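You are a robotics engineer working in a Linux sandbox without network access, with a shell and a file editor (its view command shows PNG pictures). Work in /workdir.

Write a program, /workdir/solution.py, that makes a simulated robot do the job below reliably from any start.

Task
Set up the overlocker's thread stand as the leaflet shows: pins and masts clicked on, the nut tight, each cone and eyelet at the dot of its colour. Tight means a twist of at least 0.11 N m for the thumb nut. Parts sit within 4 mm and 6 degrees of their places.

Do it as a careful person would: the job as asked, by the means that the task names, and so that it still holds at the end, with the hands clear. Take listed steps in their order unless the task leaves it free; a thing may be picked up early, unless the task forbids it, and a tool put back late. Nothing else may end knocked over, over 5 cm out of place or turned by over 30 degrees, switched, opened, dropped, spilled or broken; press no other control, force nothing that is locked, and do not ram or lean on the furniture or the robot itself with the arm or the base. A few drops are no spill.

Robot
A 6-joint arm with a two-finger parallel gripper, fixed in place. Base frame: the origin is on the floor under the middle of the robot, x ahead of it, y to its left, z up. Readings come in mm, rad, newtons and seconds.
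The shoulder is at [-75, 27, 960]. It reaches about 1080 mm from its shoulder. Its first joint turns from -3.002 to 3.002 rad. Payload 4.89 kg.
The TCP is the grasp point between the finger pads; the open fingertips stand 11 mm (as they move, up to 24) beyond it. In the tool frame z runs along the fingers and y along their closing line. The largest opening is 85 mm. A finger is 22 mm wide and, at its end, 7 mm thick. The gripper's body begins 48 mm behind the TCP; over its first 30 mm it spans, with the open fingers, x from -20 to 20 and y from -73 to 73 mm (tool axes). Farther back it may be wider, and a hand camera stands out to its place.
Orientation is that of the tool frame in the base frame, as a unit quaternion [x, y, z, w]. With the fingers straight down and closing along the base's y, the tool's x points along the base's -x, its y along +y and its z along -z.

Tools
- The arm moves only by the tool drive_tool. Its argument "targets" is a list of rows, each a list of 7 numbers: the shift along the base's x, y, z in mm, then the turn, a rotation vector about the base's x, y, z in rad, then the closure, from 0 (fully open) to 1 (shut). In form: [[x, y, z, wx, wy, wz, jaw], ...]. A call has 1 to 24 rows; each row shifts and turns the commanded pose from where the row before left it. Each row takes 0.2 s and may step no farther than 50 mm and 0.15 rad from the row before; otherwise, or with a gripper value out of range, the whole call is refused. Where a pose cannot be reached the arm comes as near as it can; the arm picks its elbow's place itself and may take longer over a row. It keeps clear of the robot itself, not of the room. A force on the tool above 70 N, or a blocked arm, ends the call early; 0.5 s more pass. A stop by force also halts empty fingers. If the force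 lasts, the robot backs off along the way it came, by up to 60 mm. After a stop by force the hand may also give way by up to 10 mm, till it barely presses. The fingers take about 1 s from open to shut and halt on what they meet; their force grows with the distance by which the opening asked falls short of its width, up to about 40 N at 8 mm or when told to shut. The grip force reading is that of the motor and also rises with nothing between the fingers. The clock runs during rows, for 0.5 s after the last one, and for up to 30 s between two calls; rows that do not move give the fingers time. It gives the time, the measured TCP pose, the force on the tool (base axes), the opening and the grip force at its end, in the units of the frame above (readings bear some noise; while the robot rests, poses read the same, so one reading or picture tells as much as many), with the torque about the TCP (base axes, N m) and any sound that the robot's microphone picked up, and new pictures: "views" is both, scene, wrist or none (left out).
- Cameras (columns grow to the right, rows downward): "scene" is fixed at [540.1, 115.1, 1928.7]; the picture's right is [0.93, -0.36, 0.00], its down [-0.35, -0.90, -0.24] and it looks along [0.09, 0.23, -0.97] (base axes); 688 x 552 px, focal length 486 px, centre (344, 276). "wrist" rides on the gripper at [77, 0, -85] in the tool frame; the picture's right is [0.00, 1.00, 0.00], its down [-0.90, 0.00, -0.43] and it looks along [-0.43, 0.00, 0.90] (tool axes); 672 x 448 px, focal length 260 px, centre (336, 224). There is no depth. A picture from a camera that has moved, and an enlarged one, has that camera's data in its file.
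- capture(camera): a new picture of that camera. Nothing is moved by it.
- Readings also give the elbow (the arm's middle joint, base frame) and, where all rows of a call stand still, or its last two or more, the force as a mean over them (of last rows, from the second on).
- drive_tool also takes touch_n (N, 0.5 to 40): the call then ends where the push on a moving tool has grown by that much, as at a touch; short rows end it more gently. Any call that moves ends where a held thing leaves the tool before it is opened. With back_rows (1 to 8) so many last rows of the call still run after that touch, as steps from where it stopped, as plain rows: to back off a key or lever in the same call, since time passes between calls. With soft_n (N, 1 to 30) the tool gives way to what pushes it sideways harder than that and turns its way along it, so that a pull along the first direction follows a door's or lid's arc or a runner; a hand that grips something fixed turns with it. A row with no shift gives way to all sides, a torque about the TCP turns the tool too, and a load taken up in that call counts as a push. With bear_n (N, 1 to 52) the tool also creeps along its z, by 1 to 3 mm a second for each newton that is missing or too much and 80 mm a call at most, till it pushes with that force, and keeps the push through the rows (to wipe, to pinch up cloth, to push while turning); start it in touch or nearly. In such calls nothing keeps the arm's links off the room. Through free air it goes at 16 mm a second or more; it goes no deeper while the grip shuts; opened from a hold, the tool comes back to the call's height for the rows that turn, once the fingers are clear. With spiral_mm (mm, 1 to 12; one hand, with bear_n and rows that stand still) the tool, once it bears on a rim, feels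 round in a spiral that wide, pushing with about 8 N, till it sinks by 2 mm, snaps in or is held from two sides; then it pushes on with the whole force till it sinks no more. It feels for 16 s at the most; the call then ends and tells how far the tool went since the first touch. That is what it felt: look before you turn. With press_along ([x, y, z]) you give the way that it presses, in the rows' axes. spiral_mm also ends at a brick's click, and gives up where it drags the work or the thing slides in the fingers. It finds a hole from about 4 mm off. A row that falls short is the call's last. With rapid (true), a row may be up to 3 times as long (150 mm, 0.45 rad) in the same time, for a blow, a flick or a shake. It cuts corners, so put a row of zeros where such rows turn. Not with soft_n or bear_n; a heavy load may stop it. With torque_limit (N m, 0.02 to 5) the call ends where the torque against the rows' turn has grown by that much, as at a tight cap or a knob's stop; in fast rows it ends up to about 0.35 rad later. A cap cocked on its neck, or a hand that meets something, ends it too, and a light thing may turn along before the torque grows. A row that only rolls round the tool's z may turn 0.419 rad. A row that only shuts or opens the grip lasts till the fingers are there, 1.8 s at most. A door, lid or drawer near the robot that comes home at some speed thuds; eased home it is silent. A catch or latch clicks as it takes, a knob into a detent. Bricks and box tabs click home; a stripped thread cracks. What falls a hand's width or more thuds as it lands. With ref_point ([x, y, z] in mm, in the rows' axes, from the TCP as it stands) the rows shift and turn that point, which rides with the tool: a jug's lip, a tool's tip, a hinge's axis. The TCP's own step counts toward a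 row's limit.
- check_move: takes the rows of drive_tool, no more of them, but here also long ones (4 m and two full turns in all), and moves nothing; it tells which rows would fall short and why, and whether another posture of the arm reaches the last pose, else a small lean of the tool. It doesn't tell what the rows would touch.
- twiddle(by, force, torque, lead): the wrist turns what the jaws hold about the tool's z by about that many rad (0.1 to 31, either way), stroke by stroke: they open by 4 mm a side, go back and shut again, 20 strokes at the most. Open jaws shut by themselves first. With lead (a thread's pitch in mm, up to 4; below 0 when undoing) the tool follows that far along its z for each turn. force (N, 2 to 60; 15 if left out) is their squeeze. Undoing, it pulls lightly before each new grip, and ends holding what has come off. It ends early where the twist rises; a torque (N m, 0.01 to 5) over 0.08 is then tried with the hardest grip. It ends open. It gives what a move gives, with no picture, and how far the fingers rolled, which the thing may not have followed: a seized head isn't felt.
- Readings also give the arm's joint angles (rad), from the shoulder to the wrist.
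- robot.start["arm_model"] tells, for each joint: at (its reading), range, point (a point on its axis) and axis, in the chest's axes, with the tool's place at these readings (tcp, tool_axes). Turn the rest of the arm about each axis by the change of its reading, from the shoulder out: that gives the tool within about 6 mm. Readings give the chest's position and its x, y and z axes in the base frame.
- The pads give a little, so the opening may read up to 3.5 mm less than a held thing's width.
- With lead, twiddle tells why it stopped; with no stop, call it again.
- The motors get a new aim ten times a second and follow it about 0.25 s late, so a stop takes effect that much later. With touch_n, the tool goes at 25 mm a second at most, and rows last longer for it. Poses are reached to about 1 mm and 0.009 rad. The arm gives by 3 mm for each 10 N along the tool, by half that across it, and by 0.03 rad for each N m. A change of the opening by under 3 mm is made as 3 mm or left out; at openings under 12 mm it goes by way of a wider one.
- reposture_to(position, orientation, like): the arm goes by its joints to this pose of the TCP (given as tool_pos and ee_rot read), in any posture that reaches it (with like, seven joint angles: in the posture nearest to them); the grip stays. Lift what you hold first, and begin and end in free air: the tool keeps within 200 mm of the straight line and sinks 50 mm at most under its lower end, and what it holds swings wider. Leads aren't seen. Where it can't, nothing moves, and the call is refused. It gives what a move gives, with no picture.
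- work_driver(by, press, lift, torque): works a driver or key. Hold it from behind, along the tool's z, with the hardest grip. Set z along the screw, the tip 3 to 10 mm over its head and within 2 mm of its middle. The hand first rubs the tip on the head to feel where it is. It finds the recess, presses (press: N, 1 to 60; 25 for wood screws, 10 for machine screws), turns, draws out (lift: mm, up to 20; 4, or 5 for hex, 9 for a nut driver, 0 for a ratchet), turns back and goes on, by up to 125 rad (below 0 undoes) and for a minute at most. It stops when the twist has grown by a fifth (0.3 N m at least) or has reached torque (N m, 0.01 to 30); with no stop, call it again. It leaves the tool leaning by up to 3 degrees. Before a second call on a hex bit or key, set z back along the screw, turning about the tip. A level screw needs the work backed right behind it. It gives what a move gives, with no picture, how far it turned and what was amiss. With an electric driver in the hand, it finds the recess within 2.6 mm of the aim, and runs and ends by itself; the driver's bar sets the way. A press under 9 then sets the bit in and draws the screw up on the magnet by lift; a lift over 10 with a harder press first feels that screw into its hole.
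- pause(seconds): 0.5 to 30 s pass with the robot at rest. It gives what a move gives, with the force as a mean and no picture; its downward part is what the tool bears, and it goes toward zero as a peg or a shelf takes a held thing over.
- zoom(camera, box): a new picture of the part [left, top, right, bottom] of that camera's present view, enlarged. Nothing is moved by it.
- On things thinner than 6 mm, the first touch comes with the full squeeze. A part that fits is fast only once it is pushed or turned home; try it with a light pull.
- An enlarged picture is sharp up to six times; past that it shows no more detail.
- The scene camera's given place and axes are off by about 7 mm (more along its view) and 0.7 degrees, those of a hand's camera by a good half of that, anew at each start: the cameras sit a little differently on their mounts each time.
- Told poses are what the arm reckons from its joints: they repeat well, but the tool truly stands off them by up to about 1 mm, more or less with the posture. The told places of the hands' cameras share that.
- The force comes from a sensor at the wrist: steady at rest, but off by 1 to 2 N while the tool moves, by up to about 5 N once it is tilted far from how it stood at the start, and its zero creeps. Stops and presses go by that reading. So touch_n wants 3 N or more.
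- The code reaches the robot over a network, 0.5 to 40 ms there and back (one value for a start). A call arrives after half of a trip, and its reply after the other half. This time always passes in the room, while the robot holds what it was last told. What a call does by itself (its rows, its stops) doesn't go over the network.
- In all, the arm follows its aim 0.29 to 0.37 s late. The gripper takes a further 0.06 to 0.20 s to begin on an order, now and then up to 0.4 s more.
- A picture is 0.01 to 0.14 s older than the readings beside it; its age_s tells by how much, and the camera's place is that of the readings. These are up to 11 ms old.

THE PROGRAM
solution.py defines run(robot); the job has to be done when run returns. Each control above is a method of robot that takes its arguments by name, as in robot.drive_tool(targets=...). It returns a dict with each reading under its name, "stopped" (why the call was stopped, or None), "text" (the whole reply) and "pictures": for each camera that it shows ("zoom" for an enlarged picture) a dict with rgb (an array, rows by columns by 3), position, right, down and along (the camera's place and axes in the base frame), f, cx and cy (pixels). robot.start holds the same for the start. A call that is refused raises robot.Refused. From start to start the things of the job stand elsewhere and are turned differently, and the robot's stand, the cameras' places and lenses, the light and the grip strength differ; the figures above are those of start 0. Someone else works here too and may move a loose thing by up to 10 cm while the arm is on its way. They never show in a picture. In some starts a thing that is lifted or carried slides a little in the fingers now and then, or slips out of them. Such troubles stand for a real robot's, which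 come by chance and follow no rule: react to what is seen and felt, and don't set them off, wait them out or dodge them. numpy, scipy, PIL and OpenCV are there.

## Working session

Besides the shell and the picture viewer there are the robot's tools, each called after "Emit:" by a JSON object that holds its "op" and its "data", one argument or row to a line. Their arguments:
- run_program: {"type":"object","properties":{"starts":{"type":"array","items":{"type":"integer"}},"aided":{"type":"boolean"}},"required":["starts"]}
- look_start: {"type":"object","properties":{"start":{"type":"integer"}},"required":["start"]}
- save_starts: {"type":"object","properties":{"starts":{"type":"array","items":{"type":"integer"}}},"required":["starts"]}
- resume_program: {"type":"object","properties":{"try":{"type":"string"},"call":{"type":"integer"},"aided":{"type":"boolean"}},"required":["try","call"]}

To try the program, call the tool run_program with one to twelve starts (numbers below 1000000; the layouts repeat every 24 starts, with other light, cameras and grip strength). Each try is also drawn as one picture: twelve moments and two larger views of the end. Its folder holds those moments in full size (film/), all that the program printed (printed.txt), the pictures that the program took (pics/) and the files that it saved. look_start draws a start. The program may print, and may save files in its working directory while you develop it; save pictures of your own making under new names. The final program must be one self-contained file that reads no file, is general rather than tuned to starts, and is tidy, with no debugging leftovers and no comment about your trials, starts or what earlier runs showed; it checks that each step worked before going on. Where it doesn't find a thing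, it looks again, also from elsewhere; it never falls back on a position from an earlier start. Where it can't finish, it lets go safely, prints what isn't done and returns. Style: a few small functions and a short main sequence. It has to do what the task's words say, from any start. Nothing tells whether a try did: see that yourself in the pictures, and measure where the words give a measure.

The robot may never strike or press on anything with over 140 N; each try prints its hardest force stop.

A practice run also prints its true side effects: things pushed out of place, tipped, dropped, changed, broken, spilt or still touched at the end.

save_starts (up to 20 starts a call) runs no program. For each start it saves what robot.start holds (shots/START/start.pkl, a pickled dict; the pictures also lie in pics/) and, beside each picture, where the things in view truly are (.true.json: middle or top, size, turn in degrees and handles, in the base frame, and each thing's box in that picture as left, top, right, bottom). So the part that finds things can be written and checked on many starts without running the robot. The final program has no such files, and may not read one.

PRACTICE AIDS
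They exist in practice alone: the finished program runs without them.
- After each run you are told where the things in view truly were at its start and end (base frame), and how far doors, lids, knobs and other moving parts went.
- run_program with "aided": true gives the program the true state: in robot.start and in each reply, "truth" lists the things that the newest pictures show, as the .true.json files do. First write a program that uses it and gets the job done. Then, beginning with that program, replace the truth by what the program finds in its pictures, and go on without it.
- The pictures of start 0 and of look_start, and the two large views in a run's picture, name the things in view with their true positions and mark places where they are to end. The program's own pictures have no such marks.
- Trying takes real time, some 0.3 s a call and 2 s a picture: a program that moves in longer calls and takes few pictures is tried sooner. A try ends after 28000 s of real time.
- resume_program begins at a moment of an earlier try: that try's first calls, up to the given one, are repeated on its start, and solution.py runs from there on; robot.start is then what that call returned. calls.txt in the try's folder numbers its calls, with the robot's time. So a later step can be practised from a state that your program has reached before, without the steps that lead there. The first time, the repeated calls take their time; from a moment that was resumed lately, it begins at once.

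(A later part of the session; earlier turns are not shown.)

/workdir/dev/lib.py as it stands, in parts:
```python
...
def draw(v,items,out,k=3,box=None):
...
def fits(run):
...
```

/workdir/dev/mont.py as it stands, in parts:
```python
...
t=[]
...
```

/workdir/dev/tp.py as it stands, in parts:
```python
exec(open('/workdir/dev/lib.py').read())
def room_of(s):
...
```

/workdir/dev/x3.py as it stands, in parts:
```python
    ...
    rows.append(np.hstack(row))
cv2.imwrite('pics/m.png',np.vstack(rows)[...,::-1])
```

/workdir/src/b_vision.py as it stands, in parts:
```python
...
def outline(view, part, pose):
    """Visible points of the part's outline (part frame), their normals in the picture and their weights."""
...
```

```bash
cd /workdir && for s in 25 26 27 28 30 31 32 33 34 35; do echo "== $s"; grep -n "Setback\|INJ\|   ! \|drag\|settled\|plan.*seat False" runs/027_start$s/printed.txt | grep -v "Setback: injected" | sed 's/ q \[.*//; s/| true//' | cut -c1-150 | awk '!(/spool pin cost/ && NR<9)' | head -24; done
```

```text
== 25
25:   ! 32 drive_tool stopped in row 4: the held thing left the tool; the commanded pose is now the measured one None
26:Setback: the arm stopped short (stopped in row 4: the held thing left the tool; the commanded pose is now the measured one).
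163:   plan long mast cost 555 w 32 askew 17.0 up -0 seat False lean 40->39
170:   plan long mast cost 285 w 12 askew 0.0 up 1 seat False lean 46->50
194:   INJECTED drop 46 mm before the seat at [656.9 443.9 916.7]
202:   settled [660.88 446.3  796.12] slant 0 astray True seat False  mast extension [-0.88 -0.3  -0.12] yaw -64.0 tilt 0 z [740.0, 852.0]
220:   settled [660.04 445.47 796.12] slant 0 astray True seat False  mast extension [-0.04  0.53 -0.12] yaw -64.0 tilt 0 z [740.0, 852.0]
226:   plan mast extension cost 310 w 12 askew 0.0 up 1 seat False lean 50->50
254:   ! 390 drive_tool None thud
255:   INJECTED drop 74 mm before the seat at [629.8 467.2 992.1]
268:   settled [619.5  454.85 751.19] slant 18 astray True seat False  thread guide bar [4.5  5.15 0.81] yaw 128.0 tilt 22 z [740.0, 765.0]
283:   settled [619.45 455.36 751.19] slant 18 astray True seat False  thread guide bar [4.55 4.64 0.81] yaw 128.0 tilt 22 z [740.0, 765.0]
289:   drag guide bar at [619.39 455.8  781.68] along [-0. -0. -1.] by [-45.   0.   0.]
290:   dragged [575.5 455.9 775.7] [1.1, -0.2, 3.9] None
295:   settled [587.88 451.96 746.12] slant 0 astray False seat False  thread guide bar [ 5.12  4.04 -0.12] yaw 125.0 tilt 0 z [740.0, 752.0]
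306:   settled [587.7  451.66 746.12] slant 0 astray False seat False  thread guide bar [ 5.3   4.34 -0.12] yaw 125.0 tilt 0 z [740.0, 752.0]
328:   ! 471 drive_tool stopped in row 15: the held thing left the tool; the commanded pose is now the measured one None
329:Setback: the arm stopped short (stopped in row 15: the held thing left the tool; the commanded pose is now the measured one).
335:   settled [715.54 276.7  752.52] slant 90 astray False seat False  cone holder [ 76.46 131.3   27.48] yaw 24.0 tilt 0 z [764.0, 796.0]
343:   plan thumb nut cost 328 w 26 askew 0.0 up 1 seat False lean 30->60
386:   INJECTED drop 32 mm before the seat at [666.4 641.1 943.3]
393:   settled [626.63 675.97 773.18] slant 107 astray True seat False  thread cone [ 1.37 -0.97 -1.18] yaw -7.0 tilt 106 z [721.0, 824.0]
404:   settled [627.38 675.34 773.48] slant 108 astray True seat False  thread cone [ 0.62 -0.34 -1.48] yaw -7.0 tilt 106 z [721.0, 824.0]
410:   plan blue cone cost 376 w 48 askew 0.0 up -0 seat False lean 3->8
== 26
92:   INJECTED drop 50 mm before the seat at [467.2 540.1 825.5]
167:   plan long mast cost 434 w 12 askew 6.0 up -0 seat False lean 26->26
174:   plan long mast cost 276 w 12 askew 0.0 up 1 seat False lean 46->50
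214:   ! 335 drive_tool None thud
215:   INJECTED drop 47 mm before the seat at [ 648.9  506.9 1005.6]
228:   settled [712.24 456.69 747.07] slant 0 astray False seat False  thread guide bar [-0.24  6.31 -1.07] yaw -167.0 tilt 0 z [740.0, 752.0]
252:   ! 381 drive_tool None thud
253:   INJECTED drop 104 mm before the seat at [645.6 470.3 992.3]
260:   settled [643.35 470.72 749.8 ] slant 176 astray True seat False  long mast [-14.35  71.28  65.2 ] yaw -43.0 tilt 0 z [752.0, 877.0]
271:   settled [645.5  470.72 748.87] slant 0 astray False seat False  thumb nut [ 0.5  -0.72 -0.87] yaw 73.0 tilt 0 z [740.0, 756.0]
312:   ! 520 drive_tool None thud
313:   INJECTED drop 66 mm before the seat at [613.2 717.4 947.9]
329:Setback: the fingers cannot get at the yellow cone.
338:Setback: a place cannot be looked at.
347:Setback: a place cannot be looked at.
358:Setback: a place cannot be looked at.
367:Setback: a place cannot be looked at.
== 27
160:   plan long mast cost 280 w 12 askew 0.0 up 1 seat False lean 46->50
208:   ! 335 drive_tool None thud
209:   INJECTED drop 106 mm before the seat at [632.1 530.6 994. ]
222:   settled [616.79 540.14 766.04] slant 90 astray True seat False  cone holder [43.21 10.86 13.96] yaw -177.0 tilt 0 z [764.0, 796.0]
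239:   settled [614.   540.78 761.87] slant 178 astray True seat False  thumb nut [-1.    0.22 -1.87] yaw 150.0 tilt 0 z [752.0, 768.0]
245:Setback: the fingers cannot get at the thumb nut.
264:   settled [614.   540.78 761.44] slant 0 astray True seat False  thumb nut [-1.    0.22 -1.44] yaw 150.0 tilt 0 z [752.0, 768.0]
270:   drag thumb nut at [602.59 540.78 793.16] along [ 0.77  0.   -0.64] by [-45.   0.   0.]
271:   dragged [557.7 540.9 790.8] [1.3, -0.4, 1.8] None
282:   settled [606.02 541.6  761.44] slant 0 astray True seat False  thumb nut [-1.02  0.4  -1.44] yaw 156.0 tilt 0 z [752.0, 768.0]
299:   settled [606.71 541.73 762.18] slant 176 astray True seat False  thumb nut [-1.71  0.27 -2.18] yaw 156.0 tilt 0 z [752.0, 768.0]
305:   drag thumb nut at [604.74 548.97 794.63] along [ 0.77  0.   -0.64] by [-45.   0.   0.]
306:   dragged [559.7 548.1 792. ] [2.8, -0.6, 5.1] None
311:   settled [575.01 540.82 761.44] slant 0 astray True seat False  thumb nut [-1.01  0.18 -1.44] yaw 155.0 tilt 0 z [752.0, 768.0]
322:   settled [575.01 540.82 761.44] slant 0 astray True seat False  thumb nut [-1.01  0.18 -1.44] yaw 155.0 tilt 0 z [752.0, 768.0]
328:   plan thumb nut cost 376 w 26 askew 0.0 up 1 seat False lean 50->50
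== 28
33:Setback: the spool pin cannot be made out.
43:Setback: the spool pin cannot be made out.
124:   settled [163.4  696.16 749.46] slant 98 astray False seat False  spool pin [ 0.6  -1.16 -0.46] yaw -5.0 tilt 99 z [729.0, 768.0]
129:   plan spool pin cost 284 w 8 askew 0.0 up 1 seat False lean 44->55
153:   ! 238 drive_tool None thud
154:   INJECTED drop 40 mm before the seat at [559.5 592.  856. ]
162:   settled [559.92 591.09 768.69] slant 0 astray True seat False  cone holder [ 0.08 -0.09 -0.69] yaw -130.0 tilt 0 z [752.0, 784.0]
172:   settled [559.28 591.09 768.69] slant 0 astray True seat False  cone holder [ 0.72 -0.09 -0.69] yaw -130.0 tilt 0 z [752.0, 784.0]
177:   plan cone holder cost 235 w 50 askew 0.0 up 1 seat False lean 0->0
231:   plan long mast cost 395 w 32 askew 0.0 up 1 seat False lean 46->50
235:   ! 357 drive_tool stopped in row 24: the held thing left the tool; the commanded pose is now the measured one None
236:Setback: the arm stopped short (stopped in row 24: the held thing left the tool; the commanded pose is now the measured one).
241:   plan long mast cost 283 w 12 askew 0.0 up 1 seat False lean 46->50
265:   INJECTED drop 117 mm before the seat at [653.2 469.7 873.1]
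279:   settled [610.47 388.   758.46] slant 102 astray True seat False  mast extension [ 0.53 -1.   -0.46] yaw 31.0 tilt 102 z [733.0, 782.0]
299:   settled [610.99 388.08 758.98] slant 103 astray True seat False  mast extension [ 0.01 -1.08 -0.98] yaw 31.0 tilt 102 z [733.0, 782.0]
305:   plan mast extension cost 294 w 12 askew 0.0 up 1 seat False lean 43->60
329:   ! 481 drive_tool None thud
330:   INJECTED drop 35 mm before the seat at [ 670.8  539.5 1010.6]
358:   settled [675.25 554.98 767.46] slant 86 astray True seat False  thread guide bar [-0.25 -0.98  2.54] yaw -60.0 tilt 90 z [752.0, 788.0]
375:   settled [675.17 555.18 764.18] slant 86 astray True seat False  thread guide bar [-0.17 -1.18  5.82] yaw -60.0 tilt 90 z [752.0, 788.0]
381:Setback: the fingers cannot get at the guide bar.
400:   settled [674.88 554.23 764.18] slant 86 astray True seat False  thread guide bar [ 0.12 -0.23  5.82] yaw -60.0 tilt 90 z [752.0, 788.0]
406:Setback: the fingers cannot get at the guide bar.
== 30
66:   ! 96 drive_tool stopped in row 20: the held thing left the tool; the commanded pose is now the measured one None
67:Setback: the arm stopped short (stopped in row 20: the held thing left the tool; the commanded pose is now the measured one).
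128:   INJECTED drop 30 mm before the seat at [634.5 544.1 856.9]
135:   settled [618.23 538.87 767.96] slant 0 astray True seat False  cone holder [-0.23 -0.87  0.04] yaw 98.0 tilt 0 z [752.0, 784.0]
151:   settled [617.92 537.88 767.96] slant 0 astray True seat False  cone holder [0.08 0.12 0.04] yaw 98.0 tilt 0 z [752.0, 784.0]
156:   plan cone holder cost 226 w 50 askew 0.0 up 1 seat False lean 0->0
181:   INJECTED drop 37 mm before the seat at [677.  484.7 877.9]
188:   settled [629.08 477.33 767.96] slant 180 astray True seat False  cone holder [-1.08 -0.33  0.04] yaw 123.0 tilt 180 z [752.0, 784.0]
200:   settled [627.43 477.33 767.96] slant 180 astray True seat False  cone holder [ 0.57 -0.33  0.04] yaw 123.0 tilt 180 z [752.0, 784.0]
205:   plan cone holder cost 409 w 50 askew 0.0 up -0 seat False lean 40->43
235:   plan cone holder cost 284 w 50 askew 0.0 up 1 seat False lean 47->50
246:   INJECTED drop 78 mm before the seat at [731.3 371.6 857.6]
259:   settled [730.7  370.62 767.96] slant 0 astray True seat False  cone holder [1.3  0.38 0.04] yaw 70.0 tilt 0 z [752.0, 784.0]
276:   settled [731.71 370.62 767.96] slant 0 astray True seat False  cone holder [0.29 0.38 0.04] yaw 70.0 tilt 0 z [752.0, 784.0]
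281:   plan cone holder cost 254 w 50 askew 0.0 up 1 seat False lean 5->5
285:   ! 406 drive_tool stopped in row 10: the held thing left the tool; the commanded pose is now the measured one None
286:Setback: the arm stopped short (stopped in row 10: the held thing left the tool; the commanded pose is now the measured one).
292:   settled [517.15 428.29 755.96] slant 0 astray False seat False  cone holder [-1.15 -1.29  0.04] yaw 55.0 tilt 0 z [740.0, 772.0]
303:   settled [515.82 426.79 755.96] slant 0 astray False seat False  cone holder [0.18 0.21 0.04] yaw 55.0 tilt 0 z [740.0, 772.0]
321:   plan long mast cost 298 w 12 askew 0.0 up 1 seat False lean 46->50
325:   ! 460 drive_tool stopped in row 16: the held thing left the tool; the commanded pose is now the measured one None
326:Setback: the arm stopped short (stopped in row 16: the held thing left the tool; the commanded pose is now the measured one).
331:   plan long mast cost 297 w 12 askew 0.0 up 1 seat False lean 46->50
342:   INJECTED drop 52 mm before the seat at [677.3 375.  874.2]
== 31
53:Setback: the spool pin does not sit in the hand as it should.
67:   settled [ 604.04 -431.97  782.75] slant 18 astray True seat False  thread stand base [-29.04  33.97 -26.75] yaw -132.0 tilt 0 z [740.0, 773.0]
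80:   settled [ 610.42 -426.52  780.57] slant 17 astray True seat False  thread stand base [-35.42  28.52 -24.57] yaw -132.0 tilt 0 z [740.0, 773.0]
84:Setback: the spool pin is not where it should be.
101:   settled [ 608.39 -425.7   782.73] slant 18 astray True seat False  thread stand base [-33.39  27.7  -26.73] yaw -132.0 tilt 0 z [740.0, 773.0]
103:   plan spool pin cost 250 w 8 askew 0.0 up 1 seat False lean 9->10
105:Setback: the spool pin is not where it should be.
121:   settled [ 610.93 -428.41  788.09] slant 9 astray True seat False  thread stand base [-35.93  30.41 -32.09] yaw -132.0 tilt 0 z [740.0, 773.0]
123:   plan spool pin cost 239 w 8 askew 0.0 up 1 seat False lean 5->5
125:Setback: the spool pin is not where it should be.
132:   plan spool pin cost 365 w 8 askew 0.0 up -0 seat False lean 2->2
139:   plan spool pin cost 282 w 8 askew 0.0 up 1 seat False lean 44->55
159:   plan spool pin cost 368 w 8 askew 0.0 up -0 seat False lean 2->2
166:   plan spool pin cost 281 w 8 askew 0.0 up 1 seat False lean 44->55
175:   plan spool pin cost 281 w 8 askew 0.0 up 1 seat False lean 44->55
204:   settled [ 610.39 -432.18  786.57] slant 0 astray True seat False  thread stand base [-35.39  34.18 -30.57] yaw -132.0 tilt 0 z [740.0, 773.0]
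208:   plan spool pin cost 238 w 8 askew 0.0 up 1 seat False lean 0->0
210:Setback: the spool pin is not where it should be.
227:   settled [ 612.27 -429.23  782.24] slant 9 astray True seat False  thread stand base [-37.27  31.23 -26.24] yaw -132.0 tilt 0 z [740.0, 773.0]
231:   plan spool pin cost 250 w 8 askew 0.0 up 1 seat False lean 1->10
233:Setback: the spool pin is not where it should be.
250:   settled [ 610.11 -433.38  786.57] slant 0 astray True seat False  thread stand base [-35.11  35.38 -30.57] yaw -132.0 tilt 0 z [740.0, 773.0]
254:   plan spool pin cost 238 w 8 askew 0.0 up 1 seat False lean 0->0
256:Setback: the spool pin is not where it should be.
== 32
63:   ! 99 drive_tool stopped in row 10: the force on the tool passed its limit at 70 N (the readings are from after the stop); the commanded pose is 
64:Setback: the arm stopped short (stopped in row 10: the force on the tool passed its limit at 70 N (the readings are from after the stop); the comma
80:   settled [ 504.56 -313.08  795.07] slant 0 astray True seat False  thread cone [-0.56  1.08 -0.07] yaw -121.0 tilt 0 z [740.0, 850.0]
83:   plan green cone cost 233 w 48 askew 0.0 up 1 seat False lean 0->0
110:   plan spool pin cost 291 w 8 askew 0.0 up 1 seat False lean 44->55
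135:   INJECTED drop 19 mm before the seat at [ 624.4 -303.9  856.7]
145:   settled [ 525.04 -272.7   756.17] slant 180 astray False seat False  cone holder [-3.04  4.7  -0.17] yaw 147.0 tilt 180 z [740.0, 772.0]
189:   plan cone holder cost 409 w 50 askew 0.0 up -0 seat False lean 40->43
197:   plan cone holder cost 282 w 50 askew 0.0 up 1 seat False lean 42->55
201:   ! 301 drive_tool stopped in row 21: the held thing left the tool; the commanded pose is now the measured one None
202:Setback: the arm stopped short (stopped in row 21: the held thing left the tool; the commanded pose is now the measured one).
218:   plan long mast cost 274 w 12 askew 0.0 up 1 seat False lean 36->60
229:   INJECTED drop 18 mm before the seat at [ 579.9 -463.7  875.7]
260:   ! 403 drive_tool None thud
261:   INJECTED drop 94 mm before the seat at [ 533.2 -462.9  894.6]
275:   settled [ 530.67 -541.61  758.46] slant 103 astray True seat False  mast extension [ 0.33  0.61 -0.46] yaw 97.0 tilt 103 z [733.0, 784.0]
293:   settled [ 530.39 -542.13  758.87] slant 102 astray True seat False  mast extension [ 0.61  1.13 -0.87] yaw 97.0 tilt 103 z [733.0, 784.0]
299:   plan mast extension cost 315 w 12 askew 0.0 up 1 seat False lean 27->75
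323:   ! 476 drive_tool None thud
324:   INJECTED drop 110 mm before the seat at [ 550.4 -523.7 1000.9]
335:   settled [ 565.18 -542.11  750.03] slant 23 astray True seat False  thread guide bar [-3.18  6.11  1.97] yaw -147.0 tilt 21 z [740.0, 764.0]
348:   settled [ 566.17 -542.54  751.38] slant 18 astray True seat False  thread guide bar [-4.17  6.54  0.62] yaw -147.0 tilt 21 z [740.0, 764.0]
354:   drag guide bar at [ 565.73 -542.57  781.87] along [ 0. -0. -1.] by [ 22.5  -38.97   0.  ]
355:   dragged [ 588.4 -582.   775.5] [-1.6, 1.3, 4.8] None
== 33
72:   ! 113 drive_tool stopped in row 5: the held thing left the tool; the commanded pose is now the measured one None
73:Setback: the arm stopped short (stopped in row 5: the held thing left the tool; the commanded pose is now the measured one).
79:   settled [567.37 367.7  773.85] slant 0 astray False seat False  spool pin [-0.37  0.3  -0.85] yaw 40.0 tilt 0 z [740.0, 806.0]
130:   ! 205 drive_tool stopped in row 5: the held thing left the tool; the commanded pose is now the measured one None
131:Setback: the arm stopped short (stopped in row 5: the held thing left the tool; the commanded pose is now the measured one).
151:Setback: the cone holder slipped out of the fingers.
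161:   INJECTED drop 114 mm before the seat at [747.2 523.8 838.7]
168:   settled [750.92 521.19 764.81] slant 11 astray True seat False  cone holder [ 1.08 -1.19 -1.81] yaw -112.0 tilt 16 z [738.0, 787.0]
179:   settled [752.25 520.61 766.12] slant 9 astray True seat False  cone holder [-0.25 -0.61 -3.12] yaw -112.0 tilt 16 z [738.0, 787.0]
184:   plan cone holder cost 228 w 50 askew 0.0 up 1 seat False lean 10->0
210:   INJECTED drop 35 mm before the seat at [667.6 536.1 854.3]
223:   settled [669.88 532.94 768.7 ] slant 0 astray True seat False  cone holder [ 0.12  0.06 -0.7 ] yaw -99.0 tilt 0 z [752.0, 784.0]
239:   settled [669.9  532.93 768.7 ] slant 0 astray True seat False  cone holder [ 0.1   0.07 -0.7 ] yaw -99.0 tilt 0 z [752.0, 784.0]
244:   plan cone holder cost 235 w 50 askew 0.0 up 1 seat False lean 15->15
274:   settled [996.86 125.35 756.7 ] slant 0 astray False seat False  cone holder [ 0.14 -0.35 -0.7 ] yaw 106.0 tilt 0 z [740.0, 772.0]
297:   plan long mast cost 286 w 12 askew 0.0 up 1 seat False lean 46->50
336:   ! 501 drive_tool None thud
337:   INJECTED drop 94 mm before the seat at [ 693.1  489.8 1020.1]
350:   settled [717.27 452.75 746.85] slant 180 astray True seat False  thread guide bar [ 3.73 -5.75 -0.85] yaw -138.0 tilt 180 z [740.0, 752.0]
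367:   settled [716.68 453.49 750.2 ] slant 178 astray True seat False  thread guide bar [ 4.32 -6.49 -4.2 ] yaw -138.0 tilt 180 z [740.0, 752.0]
373:   drag guide bar at [708.41 460.7  780.35] along [ 0.  0. -1.] by [ 22.5  -38.97   0.  ]
374:   dragged [731.3 421.4 776. ] [0.1, -0.2, 2.9] None
379:   settled [736.73 417.14 746.85] slant 180 astray True seat False  thread guide bar [ 5.27 -5.14 -0.85] yaw -138.0 tilt 180 z [740.0, 752.0]
390:   settled [737.88 417.47 746.85] slant 180 astray True seat False  thread guide bar [ 4.12 -5.47 -0.85] yaw -138.0 tilt 180 z [740.0, 752.0]
== 34
137:   INJECTED drop 104 mm before the seat at [548.5 466.9 818.3]
146:   settled [559.67 450.89 756.14] slant 0 astray False seat False  cone holder [ 0.33  0.11 -0.14] yaw 1.0 tilt 0 z [740.0, 772.0]
175:   plan long mast cost 279 w 12 askew 0.0 up 1 seat False lean 46->50
200:Setback: the mast extension does not sit in the hand as it should.
219:Setback: the mast extension does not sit in the hand as it should.
236:   settled [609.24 380.41 796.29] slant 0 astray False seat False  mast extension [-0.24  0.59 -0.29] yaw 20.0 tilt 0 z [740.0, 852.0]
248:Setback: the mast extension does not sit in the hand as it should.
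266:   settled [608.31 381.72 796.29] slant 0 astray False seat False  mast extension [ 0.69  0.28 -0.29] yaw 20.0 tilt 0 z [740.0, 852.0]
278:Setback: the mast extension does not sit in the hand as it should.
295:   settled [608.31 381.27 796.29] slant 0 astray False seat False  mast extension [ 0.69  0.73 -0.29] yaw 20.0 tilt 0 z [740.0, 852.0]
307:Setback: the mast extension does not sit in the hand as it should.
324:   settled [608.77 381.51 796.29] slant 0 astray False seat False  mast extension [ 1.23  0.49 -0.29] yaw 20.0 tilt 0 z [740.0, 852.0]
336:Setback: the mast extension does not sit in the hand as it should.
== 35
149:   INJECTED drop 130 mm before the seat at [679.8 394.9 824.1]
156:   settled [678.96 402.2  767.76] slant 0 astray True seat False  cone holder [ 1.04 -1.2   0.24] yaw 116.0 tilt 0 z [752.0, 784.0]
172:   settled [679.84 402.2  767.76] slant 0 astray True seat False  cone holder [ 0.16 -1.2   0.24] yaw 116.0 tilt 0 z [752.0, 784.0]
177:   plan cone holder cost 236 w 50 askew 0.0 up 1 seat False lean 0->0
198:   plan long mast cost 398 w 12 askew 0.0 up -0 seat False lean 9->9
205:   plan long mast cost 273 w 12 askew 0.0 up 1 seat False lean 46->50
216:   INJECTED drop 54 mm before the seat at [655.6 405.7 874.3]
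245:   ! 382 drive_tool None thud
246:   INJECTED drop 124 mm before the seat at [758.4 302.7 877.6]
259:   settled [762.76 306.34 807.91] slant 0 astray True seat False  mast extension [-0.76 -1.34  0.09] yaw 39.0 tilt 0 z [752.0, 864.0]
270:   settled [762.76 305.01 807.91] slant 0 astray True seat False  mast extension [-0.76 -0.01  0.09] yaw 39.0 tilt 0 z [752.0, 864.0]
276:   plan mast extension cost 349 w 12 askew 0.0 up 1 seat False lean 50->50
299:Setback: the mast extension does not sit in the hand as it should.
323:Setback: the mast extension is not where it was.
468:Setback: no mast extension is to be seen.
480:   settled [638.03 415.69 763.94] slant 92 astray True seat False  mast extension [-0.03 -0.69  0.06] yaw 44.0 tilt 92 z [749.0, 779.0]
497:   settled [639.96 417.22 766.58] slant 96 astray True seat False  mast extension [-1.96 -2.22 -2.58] yaw 44.0 tilt 92 z [749.0, 779.0]
503:   plan mast extension cost 322 w 12 askew 0.0 up 1 seat False lean 27->70
537:   plan thumb nut cost 268 w 26 askew 0.0 up 1 seat False lean 35->35
```

```bash
cd /workdir && dmesg 2>/dev/null | grep -i "killed process" | tail -3 | cut -c1-200; grep -h "   hold" runs/02[4-7]*/printed.txt | awk '$2<0.62' | cut -c1-130 | sort | uniq -c | head -40; sed -n 44,54p runs/027_start31/printed.txt | cut -c1-170; sed -n 290,299p runs/027_start35/printed.txt | cut -c1-170; sed -n 26,44p runs/027_start28/printed.txt | cut -c1-150; sed -n 55,66p runs/027_start32/printed.txt | cut -c1-220
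```

```text
      1    hold -0.05 slide -22.0 | true mast extension [-45.63  41.07  -2.25] yaw 48.0 tilt 77 z [900.0, 950.0]
      1    hold 0.06 slide -15.3 | true mast extension [0.82 1.4  3.07] yaw 34.0 tilt 2 z [881.0, 994.0]
      1    hold 0.08 slide -6.4 | true mast extension [ 2.29  1.41 -9.58] yaw 33.0 tilt 4 z [876.0, 990.0]
      1    hold 0.12 slide -1.9 | true mast extension [0.73 0.03 2.14] yaw 34.0 tilt 0 z [893.0, 1005.0]
      1    hold 0.14 slide -0.2 | true mast extension [ 0.05 -0.7  -0.28] yaw 35.0 tilt 1 z [893.0, 1006.0]
      1    hold 0.18 slide -9.3 | true thread stand base [-15.51 -39.53 -45.4 ] yaw -132.0 tilt 0 z [740.0, 773.0]
      1    hold 0.18 slide 0.6 | true mast extension [-0.55  0.01 -0.49] yaw 33.0 tilt 0 z [893.0, 1005.0]
      1    hold 0.19 slide -10.6 | true mast extension [-0.   -0.68 10.33] yaw 33.0 tilt 0 z [893.0, 1005.0]
      1    hold 0.42 slide 4.8 | true mast extension [ 52.65  32.05 -48.92] yaw -146.0 tilt 91 z [891.0, 918.0]
      1    hold 0.45 slide 0.2 | true thread cone [0.64 1.19 0.11] yaw 133.0 tilt 0 z [835.0, 945.0]
      1    hold 0.50 slide -0.3 | true thread cone [-0.99 -0.26  0.47] yaw 25.0 tilt 0 z [834.0, 944.0]
      1    hold 0.53 slide 14.2 | true mast extension [ 52.66  32.29 -44.29] yaw -147.0 tilt 91 z [905.0, 932.0]
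      1    hold 0.54 slide 1.8 | true cone holder [-0.34  3.71 -2.49] yaw -36.0 tilt 5 z [829.0, 867.0]
      1    hold 0.56 slide 2.2 | true spool pin [ 0.78 -0.04 -2.01] yaw 133.0 tilt 5 z [773.0, 841.0]
      1    hold 0.57 slide 8.3 | true mast extension [-0.13 -0.52 -8.08] yaw 49.0 tilt 0 z [893.0, 1005.0]
   route 17 nodes of 644 least 21 lows [29 23 25 38 31 37 55 20 25]
   down [ 0.3  -0.24 -0.98]
@call 73 clock 200.6 real 448 cpu 70
   examine spool pin 0.90 [724.42 -19.37 774.57] moved [-0.26  0.44  0.  ] | true spool pin [ 0.58 -1.63 -1.57] yaw 176.0 tilt 0 z [740.0, 806.0]
   plan spool pin cost 0 w 8 askew 0.0 up 1 seat True lean 0->0 q [-0.23  0.66  1.65  2.31  1.57  0.12] -> [-0.8   0.6   1.72  2.32  1.57 -0.07]
   confirm spool pin 0.86 [-0.32 -0.57] | true spool pin [ 0.58 -1.63 -1.57] yaw 176.0 tilt 0 z [740.0, 806.0]
   grip 7.7 slip [ 0.08  0.07 -0.5 ] [-0.17 -0.32 -0.28] force [-0.2, -0.8, 1.1]
   route 13 nodes of 641 least 16 lows [31 32 33 33 34 35 35]
   hold 0.18 slide -9.3 | true thread stand base [-15.51 -39.53 -45.4 ] yaw -132.0 tilt 0 z [740.0, 773.0]
Setback: the spool pin does not sit in the hand as it should.
   last: taken
      bear [697.3, 363.4, 897.9] [-9.6, -4.5, 20.7] [-0.08, 0.3, 0.02] None
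   pressed [-0.09 -0.9  23.39] [-7.1, -5.5, 2.6] 
   touch [-0.19 -1.   23.39] [-3.8, -1.2, -0.3] [-0.1, -0.12, 0.0]
      bear [697.2, 366.5, 886.0] [-8.2, 2.6, 12.2] [0.02, 0.05, -0.07] None
   pressed [-0.09  2.   10.99] [-5.6, 1.7, 2.1] 
   touch [ 0.11  2.   10.79] [-5.0, 1.8, -0.7] [0.02, -0.16, -0.1]
      bear [697.2, 366.6, 861.6] [-4.2, 3.2, 0.5] [-0.1, -0.27, -0.06] None
   pressed [ -0.09   2.   -13.31] [-4.9, 2.5, -0.5] 
   hold -0.05 slide -22.0 | true mast extension [-45.63  41.07  -2.25] yaw 48.0 tilt 77 z [900.0, 950.0]
Setback: the mast extension does not sit in the hand as it should.
@call 34 clock 107.8 real 299 cpu 52
   follow spool pin 0.51 [-1.5  1.5]
   examine spool pin 0.25 [177.38 715.99 773.84] moved [-0.45  1.23  0.  ] | true spool pin [-13.38 -20.99 -24.84] yaw -5.0 tilt 99 z [729.0, 768.0]
   follow spool pin 0.53 [-1.5  0. ]
   examine spool pin 0.23 [177.78 716.78 773.84] moved [0.4  0.79 0.  ] | true spool pin [-13.78 -21.78 -24.84] yaw -5.0 tilt 99 z [729.0, 768.0]
   follow spool pin 0.53 [0. 0.]
   examine spool pin 0.22 [179.25 718.55 773.84] moved [1.48 1.77 0.  ] | true spool pin [-15.25 -23.55 -24.84] yaw -5.0 tilt 99 z [729.0, 768.0]
Setback: the spool pin cannot be made out.
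   last: taken
   follow spool pin 0.50 [-6.  0.]
@call 48 clock 129.9 real 345 cpu 64
   follow spool pin 0.53 [-6. -6.]
   examine spool pin 0.23 [179.07 719.01 773.84] moved [-0.19  0.46  0.  ] | true spool pin [-15.07 -24.01 -24.84] yaw -5.0 tilt 99 z [729.0, 768.0]
   follow spool pin 0.54 [-3. -3.]
   examine spool pin 0.22 [178.89 718.6  773.84] moved [-0.17 -0.42  0.  ] | true spool pin [-14.89 -23.6  -24.84] yaw -5.0 tilt 99 z [729.0, 768.0]
   follow spool pin 0.55 [-4.5 -4.5]
   examine spool pin 0.22 [179.19 718.88 773.84] moved [0.29 0.28 0.  ] | true spool pin [-15.19 -23.88 -24.84] yaw -5.0 tilt 99 z [729.0, 768.0]
Setback: the spool pin cannot be made out.
   last: taken
      bear [576.7, -372.6, 800.4] [-3.5, 4.1, 23.8] [0.09, 0.11, 0.01] None
   pressed [ 0.31  0.23 -1.16] [1.9, 0.1, 5.6] snap
   base 0.97 [0.53 0.07 0.03]
   confirm spool pin 0.83 [-0.27  0.3 ] | true spool pin [-0.48  0.48 -0.32] yaw 163.0 tilt 0 z [752.0, 818.0]
@call 95 clock 255.7 real 531 cpu 78
   follow spool pin 0.61 [-0.98 -3.91]
   examine spool pin 0.91 [ 474.95 -207.23  748.93] moved [-0.29 -2.39  0.  ] | true spool pin [0.05 0.23 0.07] yaw -82.0 tilt 99 z [732.0, 766.0]
   plan spool pin cost 293 w 8 askew 0.0 up 1 seat False lean 44->55 q [-0.95  0.61  1.84  1.74  1.25  0.36] -> [-0.35  0.85  2.36  4.04  2.13  0.45]
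   ! 99 drive_tool stopped in row 10: the force on the tool passed its limit at 70 N (the readings are from after the stop); the commanded pose is now the measured one None
Setback: the arm stopped short (stopped in row 10: the force on the tool passed its limit at 70 N (the readings are from after the stop); the commanded pose is now the measured one).
   last: clock: 269.6 | tool_pos: [477.5, -222.6, 825.2] | ee_rot: [0.604, 0.708, 0.239, -0.278] | ft_force: [1.3, -0.1, 0.7] | ft_torque: [-0.04, 0.11, 0.1] | gripper_width: 26.3 | gripper_force: 0.1 | joint angles: [-0
   follow green cone 0.28 [25.5  1.5]
```

```bash
cd /workdir && cat > /tmp/t3.py <<'EOF'
exec(open('/workdir/dev/lib.py').read())
ims=[]
for run,name in (('027_start34','mast extension'),('027_start31','spool pin'),('027_start35','mast extension')):
    F=[d for d in fits(run) if d['part'].name==name and d['spread'][2]==14 and d['out'][1]<0.4][:1]
    for d in F:
        print(run,d['file'],d['out'][1],len(outline(d['view'],d['part'],d['pose'])[0]))
        v=d['view']; v=replace(v,rgb=np.where(v.hidden[...,None]>0,v.rgb*0.8+[0,0,40],v.rgb))
        draw(v,[(d['part'],d['pose'])],'/tmp/x.png',k=2,box=(186,60,486,448)); ims.append(cv2.imread('/tmp/x.png'))
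cv2.imwrite('pics/m.png',np.hstack(ims))
EOF
python3 /tmp/t3.py
```

```text
027_start34 runs/027_start34/pics/351_wrist.png 0.08216163405749087 18
027_start31 runs/027_start31/pics/103_wrist.png 0.17697080897860828 31
027_start35 runs/027_start35/pics/494_wrist.png -0.045372816890929424 59
```

View /workdir/pics/m.png

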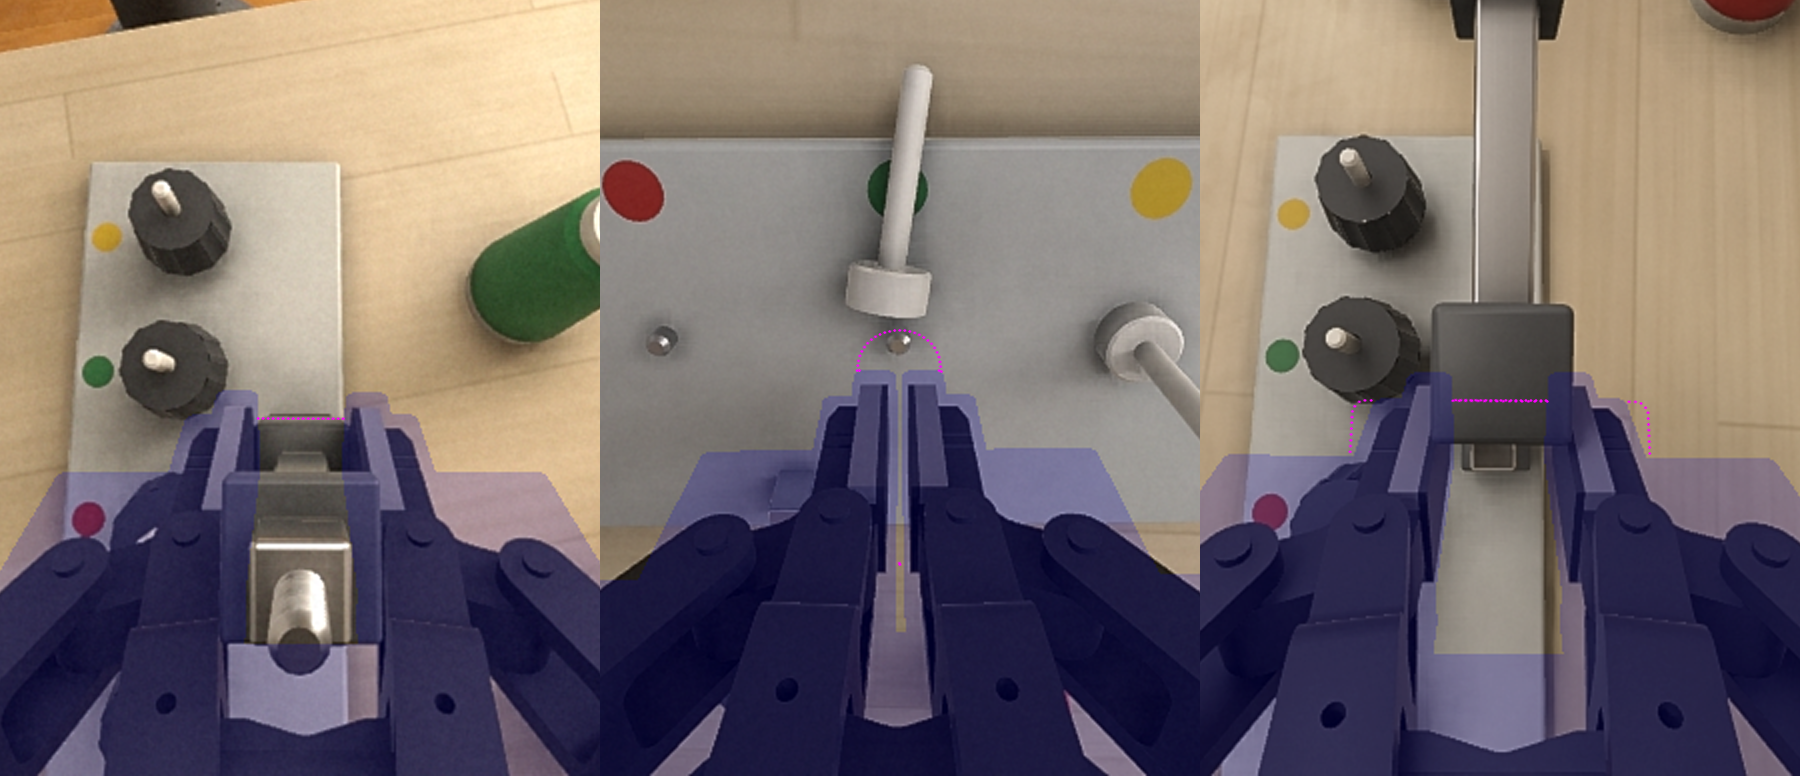

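```bash
cd /workdir && grep -h "   hold" runs/02[4-7]*/printed.txt | grep "mast extension" | cut -c1-110 | sort | head -60; sed -n 278,290p runs/027_start35/printed.txt | cut -c1-190; sed -n 66,80p runs/027_start32/printed.txt | cut -c1-200; sed -n 18,26p runs/027_start28/printed.txt | cut -c1-190; sed -n 36,42p runs/027_start31/printed.txt | cut -c1-200
```

```text
   hold -0.05 slide -22.0 | true mast extension [-45.63  41.07  -2.25] yaw 48.0 tilt 77 z [900.0, 950.0]
   hold 0.06 slide -15.3 | true mast extension [0.82 1.4  3.07] yaw 34.0 tilt 2 z [881.0, 994.0]
   hold 0.08 slide -6.4 | true mast extension [ 2.29  1.41 -9.58] yaw 33.0 tilt 4 z [876.0, 990.0]
   hold 0.12 slide -1.9 | true mast extension [0.73 0.03 2.14] yaw 34.0 tilt 0 z [893.0, 1005.0]
   hold 0.14 slide -0.2 | true mast extension [ 0.05 -0.7  -0.28] yaw 35.0 tilt 1 z [893.0, 1006.0]
   hold 0.18 slide 0.6 | true mast extension [-0.55  0.01 -0.49] yaw 33.0 tilt 0 z [893.0, 1005.0]
   hold 0.19 slide -10.6 | true mast extension [-0.   -0.68 10.33] yaw 33.0 tilt 0 z [893.0, 1005.0]
   hold 0.42 slide 4.8 | true mast extension [ 52.65  32.05 -48.92] yaw -146.0 tilt 91 z [891.0, 918.0]
   hold 0.53 slide 14.2 | true mast extension [ 52.66  32.29 -44.29] yaw -147.0 tilt 91 z [905.0, 932.0]
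   hold 0.57 slide 8.3 | true mast extension [-0.13 -0.52 -8.08] yaw 49.0 tilt 0 z [893.0, 1005.0]
   hold 0.83 slide -0.6 | true mast extension [-0.84 -0.61  0.08] yaw 33.0 tilt 0 z [893.0, 1005.0]
   hold 0.84 slide 0.9 | true mast extension [ 1.01  0.51 -1.32] yaw -65.0 tilt 0 z [893.0, 1005.0]
   hold 0.87 slide 0.9 | true mast extension [ 0.2   1.14 -1.92] yaw -131.0 tilt 0 z [893.0, 1006.0]
   hold 0.89 slide -0.5 | true mast extension [-0.49  0.63  0.31] yaw 42.0 tilt 0 z [893.0, 1006.0]
   hold 0.89 slide 0.5 | true mast extension [-0.54 -1.44 -0.13] yaw 138.0 tilt 0 z [893.0, 1005.0]
   hold 0.92 slide 0.1 | true mast extension [ 0.98  0.52 -0.27] yaw 32.0 tilt 0 z [893.0, 1005.0]
   hold 0.92 slide 0.6 | true mast extension [-0.35 -0.01 -0.39] yaw 137.0 tilt 0 z [893.0, 1005.0]
   hold 0.92 slide 0.7 | true mast extension [-0.28 -0.43 -0.76] yaw 46.0 tilt 0 z [893.0, 1005.0]
   hold 0.93 slide -3.0 | true mast extension [-0.37 -0.9  -1.61] yaw 121.0 tilt 1 z [889.0, 1001.0]
   hold 0.93 slide 0.2 | true mast extension [ 0.97 -0.8  -0.73] yaw -131.0 tilt 0 z [893.0, 1005.0]
   hold 0.94 slide -0.2 | true mast extension [-1.28 -0.   -0.93] yaw 45.0 tilt 1 z [893.0, 1005.0]
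   hold 0.94 slide 0.5 | true mast extension [-0.4  -0.83 -2.  ] yaw 49.0 tilt 0 z [893.0, 1006.0]
   hold 0.95 slide 0.2 | true mast extension [-0.16 -0.22 -2.41] yaw -42.0 tilt 0 z [893.0, 1005.0]
   hold 0.95 slide 0.2 | true mast extension [-0.69 -1.77 -1.65] yaw -43.0 tilt 0 z [893.0, 1005.0]
   hold 0.95 slide 0.6 | true mast extension [-0.69 -0.3  -1.14] yaw -65.0 tilt 0 z [893.0, 1005.0]
   grip 12.0 slip [-0.29  0.58  0.12] [-0.07 -0.04  0.07] force [-3.1, 1.8, -1.6]
   route 29 nodes of 1709 least 21 lows [47 37 93 86 48 43 40 38 69 69 71 41 45 50 25]
   down [-0.01  0.83  0.1 ]
@call 423 clock 1002.4 real 1773 cpu 227
   examine mast extension 0.88 [303.76 549.86 795.91] moved [ 0.18 -0.52  0.  ] | true mast extension [0.24 0.14 0.09] yaw -171.0 tilt 0 z [740.0, 852.0]
   plan mast extension cost 65 w 26 askew 0.0 up 1 seat True lean 35->35 q [ 1.08  0.82  1.39  1.71  1.93 -0.57] -> [0.18 0.83 1.07 1.49 1.1  0.8 ]
   confirm mast extension 0.94 [-0.58  0.34] | true mast extension [0.24 0.14 0.09] yaw -171.0 tilt 0 z [740.0, 852.0]
   grip 26.0 slip [-0.07 -0.25  0.27] [-0.08 -0.15  0.01] force [0.3, -0.7, 2.5]
   route 25 nodes of 2654 least 16 lows [ 28  31  36  42  50  27  38  43  56  70 117 166 153]
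   hold 0.57 slide 8.3 | true mast extension [-0.13 -0.52 -8.08] yaw 49.0 tilt 0 z [893.0, 1005.0]
   base 0.97 [ 1.68  1.54 -0.21]
   touch [-0.39 -0.2  29.09] [-5.7, -0.4, 0.3] [-0.1, -0.08, -0.07]
      bear [697.3, 363.4, 897.9] [-9.6, -4.5, 20.7] [-0.08, 0.3, 0.02] None
   follow green cone 0.28 [25.5  1.5]
   found green cone 0.77 [ 504.56 -311.85  795.07] 1.0 | true thread cone [-0.56 -0.15 -0.07] yaw -121.0 tilt 0 z [740.0, 850.0]
@call 107 clock 278.0 real 568 cpu 87
   look round [ 504.56 -311.85  795.07] call 116
   follow spool pin 0.53 [0.4  0.32]
   follow spool pin 0.64 [-0.52 -2.09]
   follow guide bar 0.65 [1.5 1.5]
   follow cone holder 0.50 [-1.5  3. ]
   follow guide bar 0.61 [-3.  0.]
      sighting green [ 499.56 -306.85  748.32] 0.47
      fit green cone 0.58 [ 524.44 -315.33  772.49]
      sighting green [ 504.56 -306.85  796.32] 0.34
      fit green cone 0.82 [ 504.56 -313.08  743.23]
   sought green cone 0.82 [ 504.56 -313.08  797.98] slant 0 | true thread cone [-0.56  1.08 -2.98] yaw -121.0 tilt 0 z [740.0, 850.0]
   settled [ 504.56 -313.08  795.07] slant 0 astray True seat False | true thread cone [-0.56  1.08 -0.07] yaw -121.0 tilt 0 z [740.0, 850.0]
   found spool pin 0.80 [183.38 607.82 749.46] -0.1 | true spool pin [ 2.62 -0.82 -1.46] yaw -71.0 tilt 98 z [729.0, 768.0]
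@call 21 clock 43.7 real 169 cpu 32
   examine spool pin 0.90 [227.37 537.71 749.46] moved [2.37 0.35 0.  ] | true spool pin [ 0.63 -0.71 -1.46] yaw -46.0 tilt 98 z [729.0, 768.0]
   plan spool pin cost 293 w 8 askew 0.0 up 1 seat False lean 44->55 q [0.85 0.77 1.53 1.62 1.19 0.43] -> [1.3  0.92 1.93 3.79 1.77 0.14]
   confirm spool pin 0.86 [-0.27 -0.43] | true spool pin [ 0.63 -0.71 -1.46] yaw -46.0 tilt 98 z [729.0, 768.0]
   grip 7.8 slip [ 0.13 -0.71  0.53] [0.15 0.17 0.13] force [0.9, -0.9, 2.3]
   route 14 nodes of 197 least 17 lows [28 35 29 46 21 49 30]
   down [-0.35 -0.45  2.81]
@call 34 clock 107.8 real 299 cpu 52
   pressed [ 0.93 -0.11  0.68] [-0.8, 0.9, 7.1] snap
   base 0.97 [0.48 1.03 0.06]
   confirm spool pin 0.81 [0.23 0.  ] | true spool pin [-0.14 -1.54 -1.57] yaw 125.0 tilt 1 z [752.0, 819.0]
@call 59 clock 156.0 real 373 cpu 55
   examine spool pin 0.88 [ 452.34 -200.62  750.18] moved [-1.08 -2.9   0.  ] | true spool pin [-0.34 -0.38 -2.18] yaw -178.0 tilt 98 z [729.0, 768.0]
   plan spool pin cost 296 w 8 askew 0.0 up 1 seat False lean 49->50 q [-1.18  0.49  2.17  2.03  0.96  0.66] -> [-0.18  0.82  2.12  3.8   1.7   0.11]
   confirm spool pin 0.77 [-0.71 -0.29] | true spool pin [-0.34 -0.38 -2.18] yaw -178.0 tilt 98 z [729.0, 768.0]
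```

```bash
cd /workdir && grep -n "green cone" runs/027_start32/printed.txt | head -8 | cut -c1-170; sed -n 92,102p runs/027_start32/calls.txt | cut -c1-160; ls runs/027_start32/pics | grep wrist.png | sort -n | sed -n 1,40p | tr '\n' ' '; cat dev/mont.py
```

```text
4:   found green cone 0.86 [ 690.49 -185.71  795.07] 1.0 | true thread cone [-5.49 -2.29 -0.07] yaw -139.0 tilt 0 z [740.0, 850.0]
66:   follow green cone 0.28 [25.5  1.5]
67:   found green cone 0.77 [ 504.56 -311.85  795.07] 1.0 | true thread cone [-0.56 -0.15 -0.07] yaw -121.0 tilt 0 z [740.0, 850.0]
76:      fit green cone 0.58 [ 524.44 -315.33  772.49]
78:      fit green cone 0.82 [ 504.56 -313.08  743.23]
79:   sought green cone 0.82 [ 504.56 -313.08  797.98] slant 0 | true thread cone [-0.56  1.08 -2.98] yaw -121.0 tilt 0 z [740.0, 850.0]
83:   plan green cone cost 233 w 48 askew 0.0 up 1 seat False lean 0->0 q [-0.86  0.37  2.    2.36  1.57 -0.04] -> [-0.51  0.38  1.97  2.35  1.57 -0.16]
84:   confirm green cone 0.79 [-1.76  1.35] | true thread cone [-0.56  1.08 -0.07] yaw -121.0 tilt 0 z [740.0, 850.0]
92 252.1 s drive_tool
93 254.4 s drive_tool
94 255.7 s drive_tool
95 255.7 s capture
96 262.0 s drive_tool
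97 262.1 s capture
98 267.0 s drive_tool
99 269.6 s drive_tool
100 271.3 s drive_tool
101 274.4 s drive_tool
102 278.0 s drive_tool
000_wrist.png 005_wrist.png 008_wrist.png 010_wrist.png 014_wrist.png 018_wrist.png 020_wrist.png 031_wrist.png 036_wrist.png 053_wrist.png 056_wrist.png 063_wrist.png 076_wrist.png 079_wrist.png 083_wrist.png 098_wrist.png 101_wrist.png 107_wrist.png 119_wrist.png 121_wrist.png 134_wrist.png 137_wrist.png 139_wrist.png 142_wrist.png 146_wrist.png 157_wrist.png 161_wrist.png 174_wrist.png 177_wrist.png 183_wrist.png 194_wrist.png 196_wrist.png 199_wrist.png 210_wrist.png 213_wrist.png 219_wrist.png 228_wrist.png 230_wrist.png 233_wrist.png 244_wrist.png import sys, cv2, numpy as np
out, cols, scale = sys.argv[1], int(sys.argv[2]), float(sys.argv[3])
ims=[cv2.imread(f) for f in sys.argv[4:]]
h=max(i.shape[0] for i in ims); w=max(i.shape[1] for i in ims)
t=[]
for f,i in zip(sys.argv[4:],ims):
    c=np.zeros((h,w,3),np.uint8); c[:i.shape[0],:i.shape[1]]=i
    c=cv2.resize(c,None,fx=scale,fy=scale,interpolation=cv2.INTER_AREA)
    cv2.putText(c,f.split('/')[-1][:-4],(3,13),0,0.45,(255,0,255),1); t.append(c)
while len(t)%cols: t.append(t[0]*0)
cv2.imwrite(out,np.vstack([np.hstack(t[i:i+cols]) for i in range(0,len(t),cols)]))
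```

```bash
cd /workdir && P=runs/027_start32/pics; python3 dev/mont.py pics/m.png 3 0.8 $P/000_scene.png $P/056_wrist.png $P/079_wrist.png $P/098_wrist.png $P/101_wrist.png $(ls $P/*scene.png | sort -n | sed -n 4p); python3 - <<'EOF'
exec(open('/workdir/dev/lib.py').read())
for d in fits('027_start32'):
    if d['call']<110:
        print(d['call'],d['part'].name,[t['centre'] for t in d['truth'] if t['name']=='thread cone'])
EOF
```

```text
16 base [[946.0, -180.0, 795.0], [685.0, -188.0, 795.0], [864.0, -265.0, 795.0], [824.0, -107.0, 795.0]]
16 base [[946.0, -180.0, 795.0], [685.0, -188.0, 795.0], [864.0, -265.0, 795.0], [824.0, -107.0, 795.0]]
16 base [[946.0, -180.0, 795.0], [685.0, -188.0, 795.0], [864.0, -265.0, 795.0], [824.0, -107.0, 795.0]]
16 base [[946.0, -180.0, 795.0], [685.0, -188.0, 795.0], [864.0, -265.0, 795.0], [824.0, -107.0, 795.0]]
16 base [[946.0, -180.0, 795.0], [685.0, -188.0, 795.0], [864.0, -265.0, 795.0], [824.0, -107.0, 795.0]]
16 base [[946.0, -180.0, 795.0], [685.0, -188.0, 795.0], [864.0, -265.0, 795.0], [824.0, -107.0, 795.0]]
25 spool pin [[946.0, -180.0, 795.0], [685.0, -188.0, 795.0], [864.0, -265.0, 795.0], [824.0, -107.0, 795.0]]
28 spool pin [[946.0, -180.0, 795.0], [685.0, -188.0, 795.0], [864.0, -265.0, 795.0], [824.0, -107.0, 795.0]]
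40 spool pin [[946.0, -180.0, 795.0], [685.0, -188.0, 795.0], [864.0, -265.0, 795.0], [824.0, -107.0, 795.0]]
43 spool pin [[946.0, -180.0, 795.0], [685.0, -188.0, 795.0], [864.0, -265.0, 795.0], [824.0, -107.0, 795.0]]
48 spool pin [[946.0, -180.0, 795.0], [685.0, -188.0, 795.0], [864.0, -265.0, 795.0], [824.0, -107.0, 795.0]]
48 base [[946.0, -180.0, 795.0], [685.0, -188.0, 795.0], [864.0, -265.0, 795.0], [824.0, -107.0, 795.0]]
59 base [[946.0, -180.0, 795.0], [685.0, -188.0, 795.0], [864.0, -265.0, 795.0], [824.0, -107.0, 795.0]]
59 spool pin [[946.0, -180.0, 795.0], [685.0, -188.0, 795.0], [864.0, -265.0, 795.0], [824.0, -107.0, 795.0]]
61 spool pin [[946.0, -180.0, 795.0], [611.0, -165.0, 795.0], [864.0, -265.0, 795.0], [824.0, -107.0, 795.0]]
64 spool pin [[946.0, -180.0, 795.0], [611.0, -165.0, 795.0], [864.0, -265.0, 795.0], [824.0, -107.0, 795.0]]
76 spool pin [[946.0, -180.0, 795.0], [611.0, -165.0, 795.0], [864.0, -265.0, 795.0], [824.0, -107.0, 795.0]]
79 spool pin [[946.0, -180.0, 795.0], [611.0, -165.0, 795.0], [864.0, -265.0, 795.0], [824.0, -107.0, 795.0]]
84 spool pin [[946.0, -180.0, 795.0], [504.0, -312.0, 795.0], [864.0, -265.0, 795.0], [824.0, -107.0, 795.0]]
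84 base [[946.0, -180.0, 795.0], [504.0, -312.0, 795.0], [864.0, -265.0, 795.0], [824.0, -107.0, 795.0]]
95 base [[946.0, -180.0, 795.0], [504.0, -312.0, 795.0], [864.0, -265.0, 795.0], [824.0, -107.0, 795.0]]
95 spool pin [[946.0, -180.0, 795.0], [504.0, -312.0, 795.0], [864.0, -265.0, 795.0], [824.0, -107.0, 795.0]]
97 spool pin [[946.0, -180.0, 795.0], [504.0, -312.0, 795.0], [864.0, -265.0, 795.0], [824.0, -107.0, 795.0]]
```

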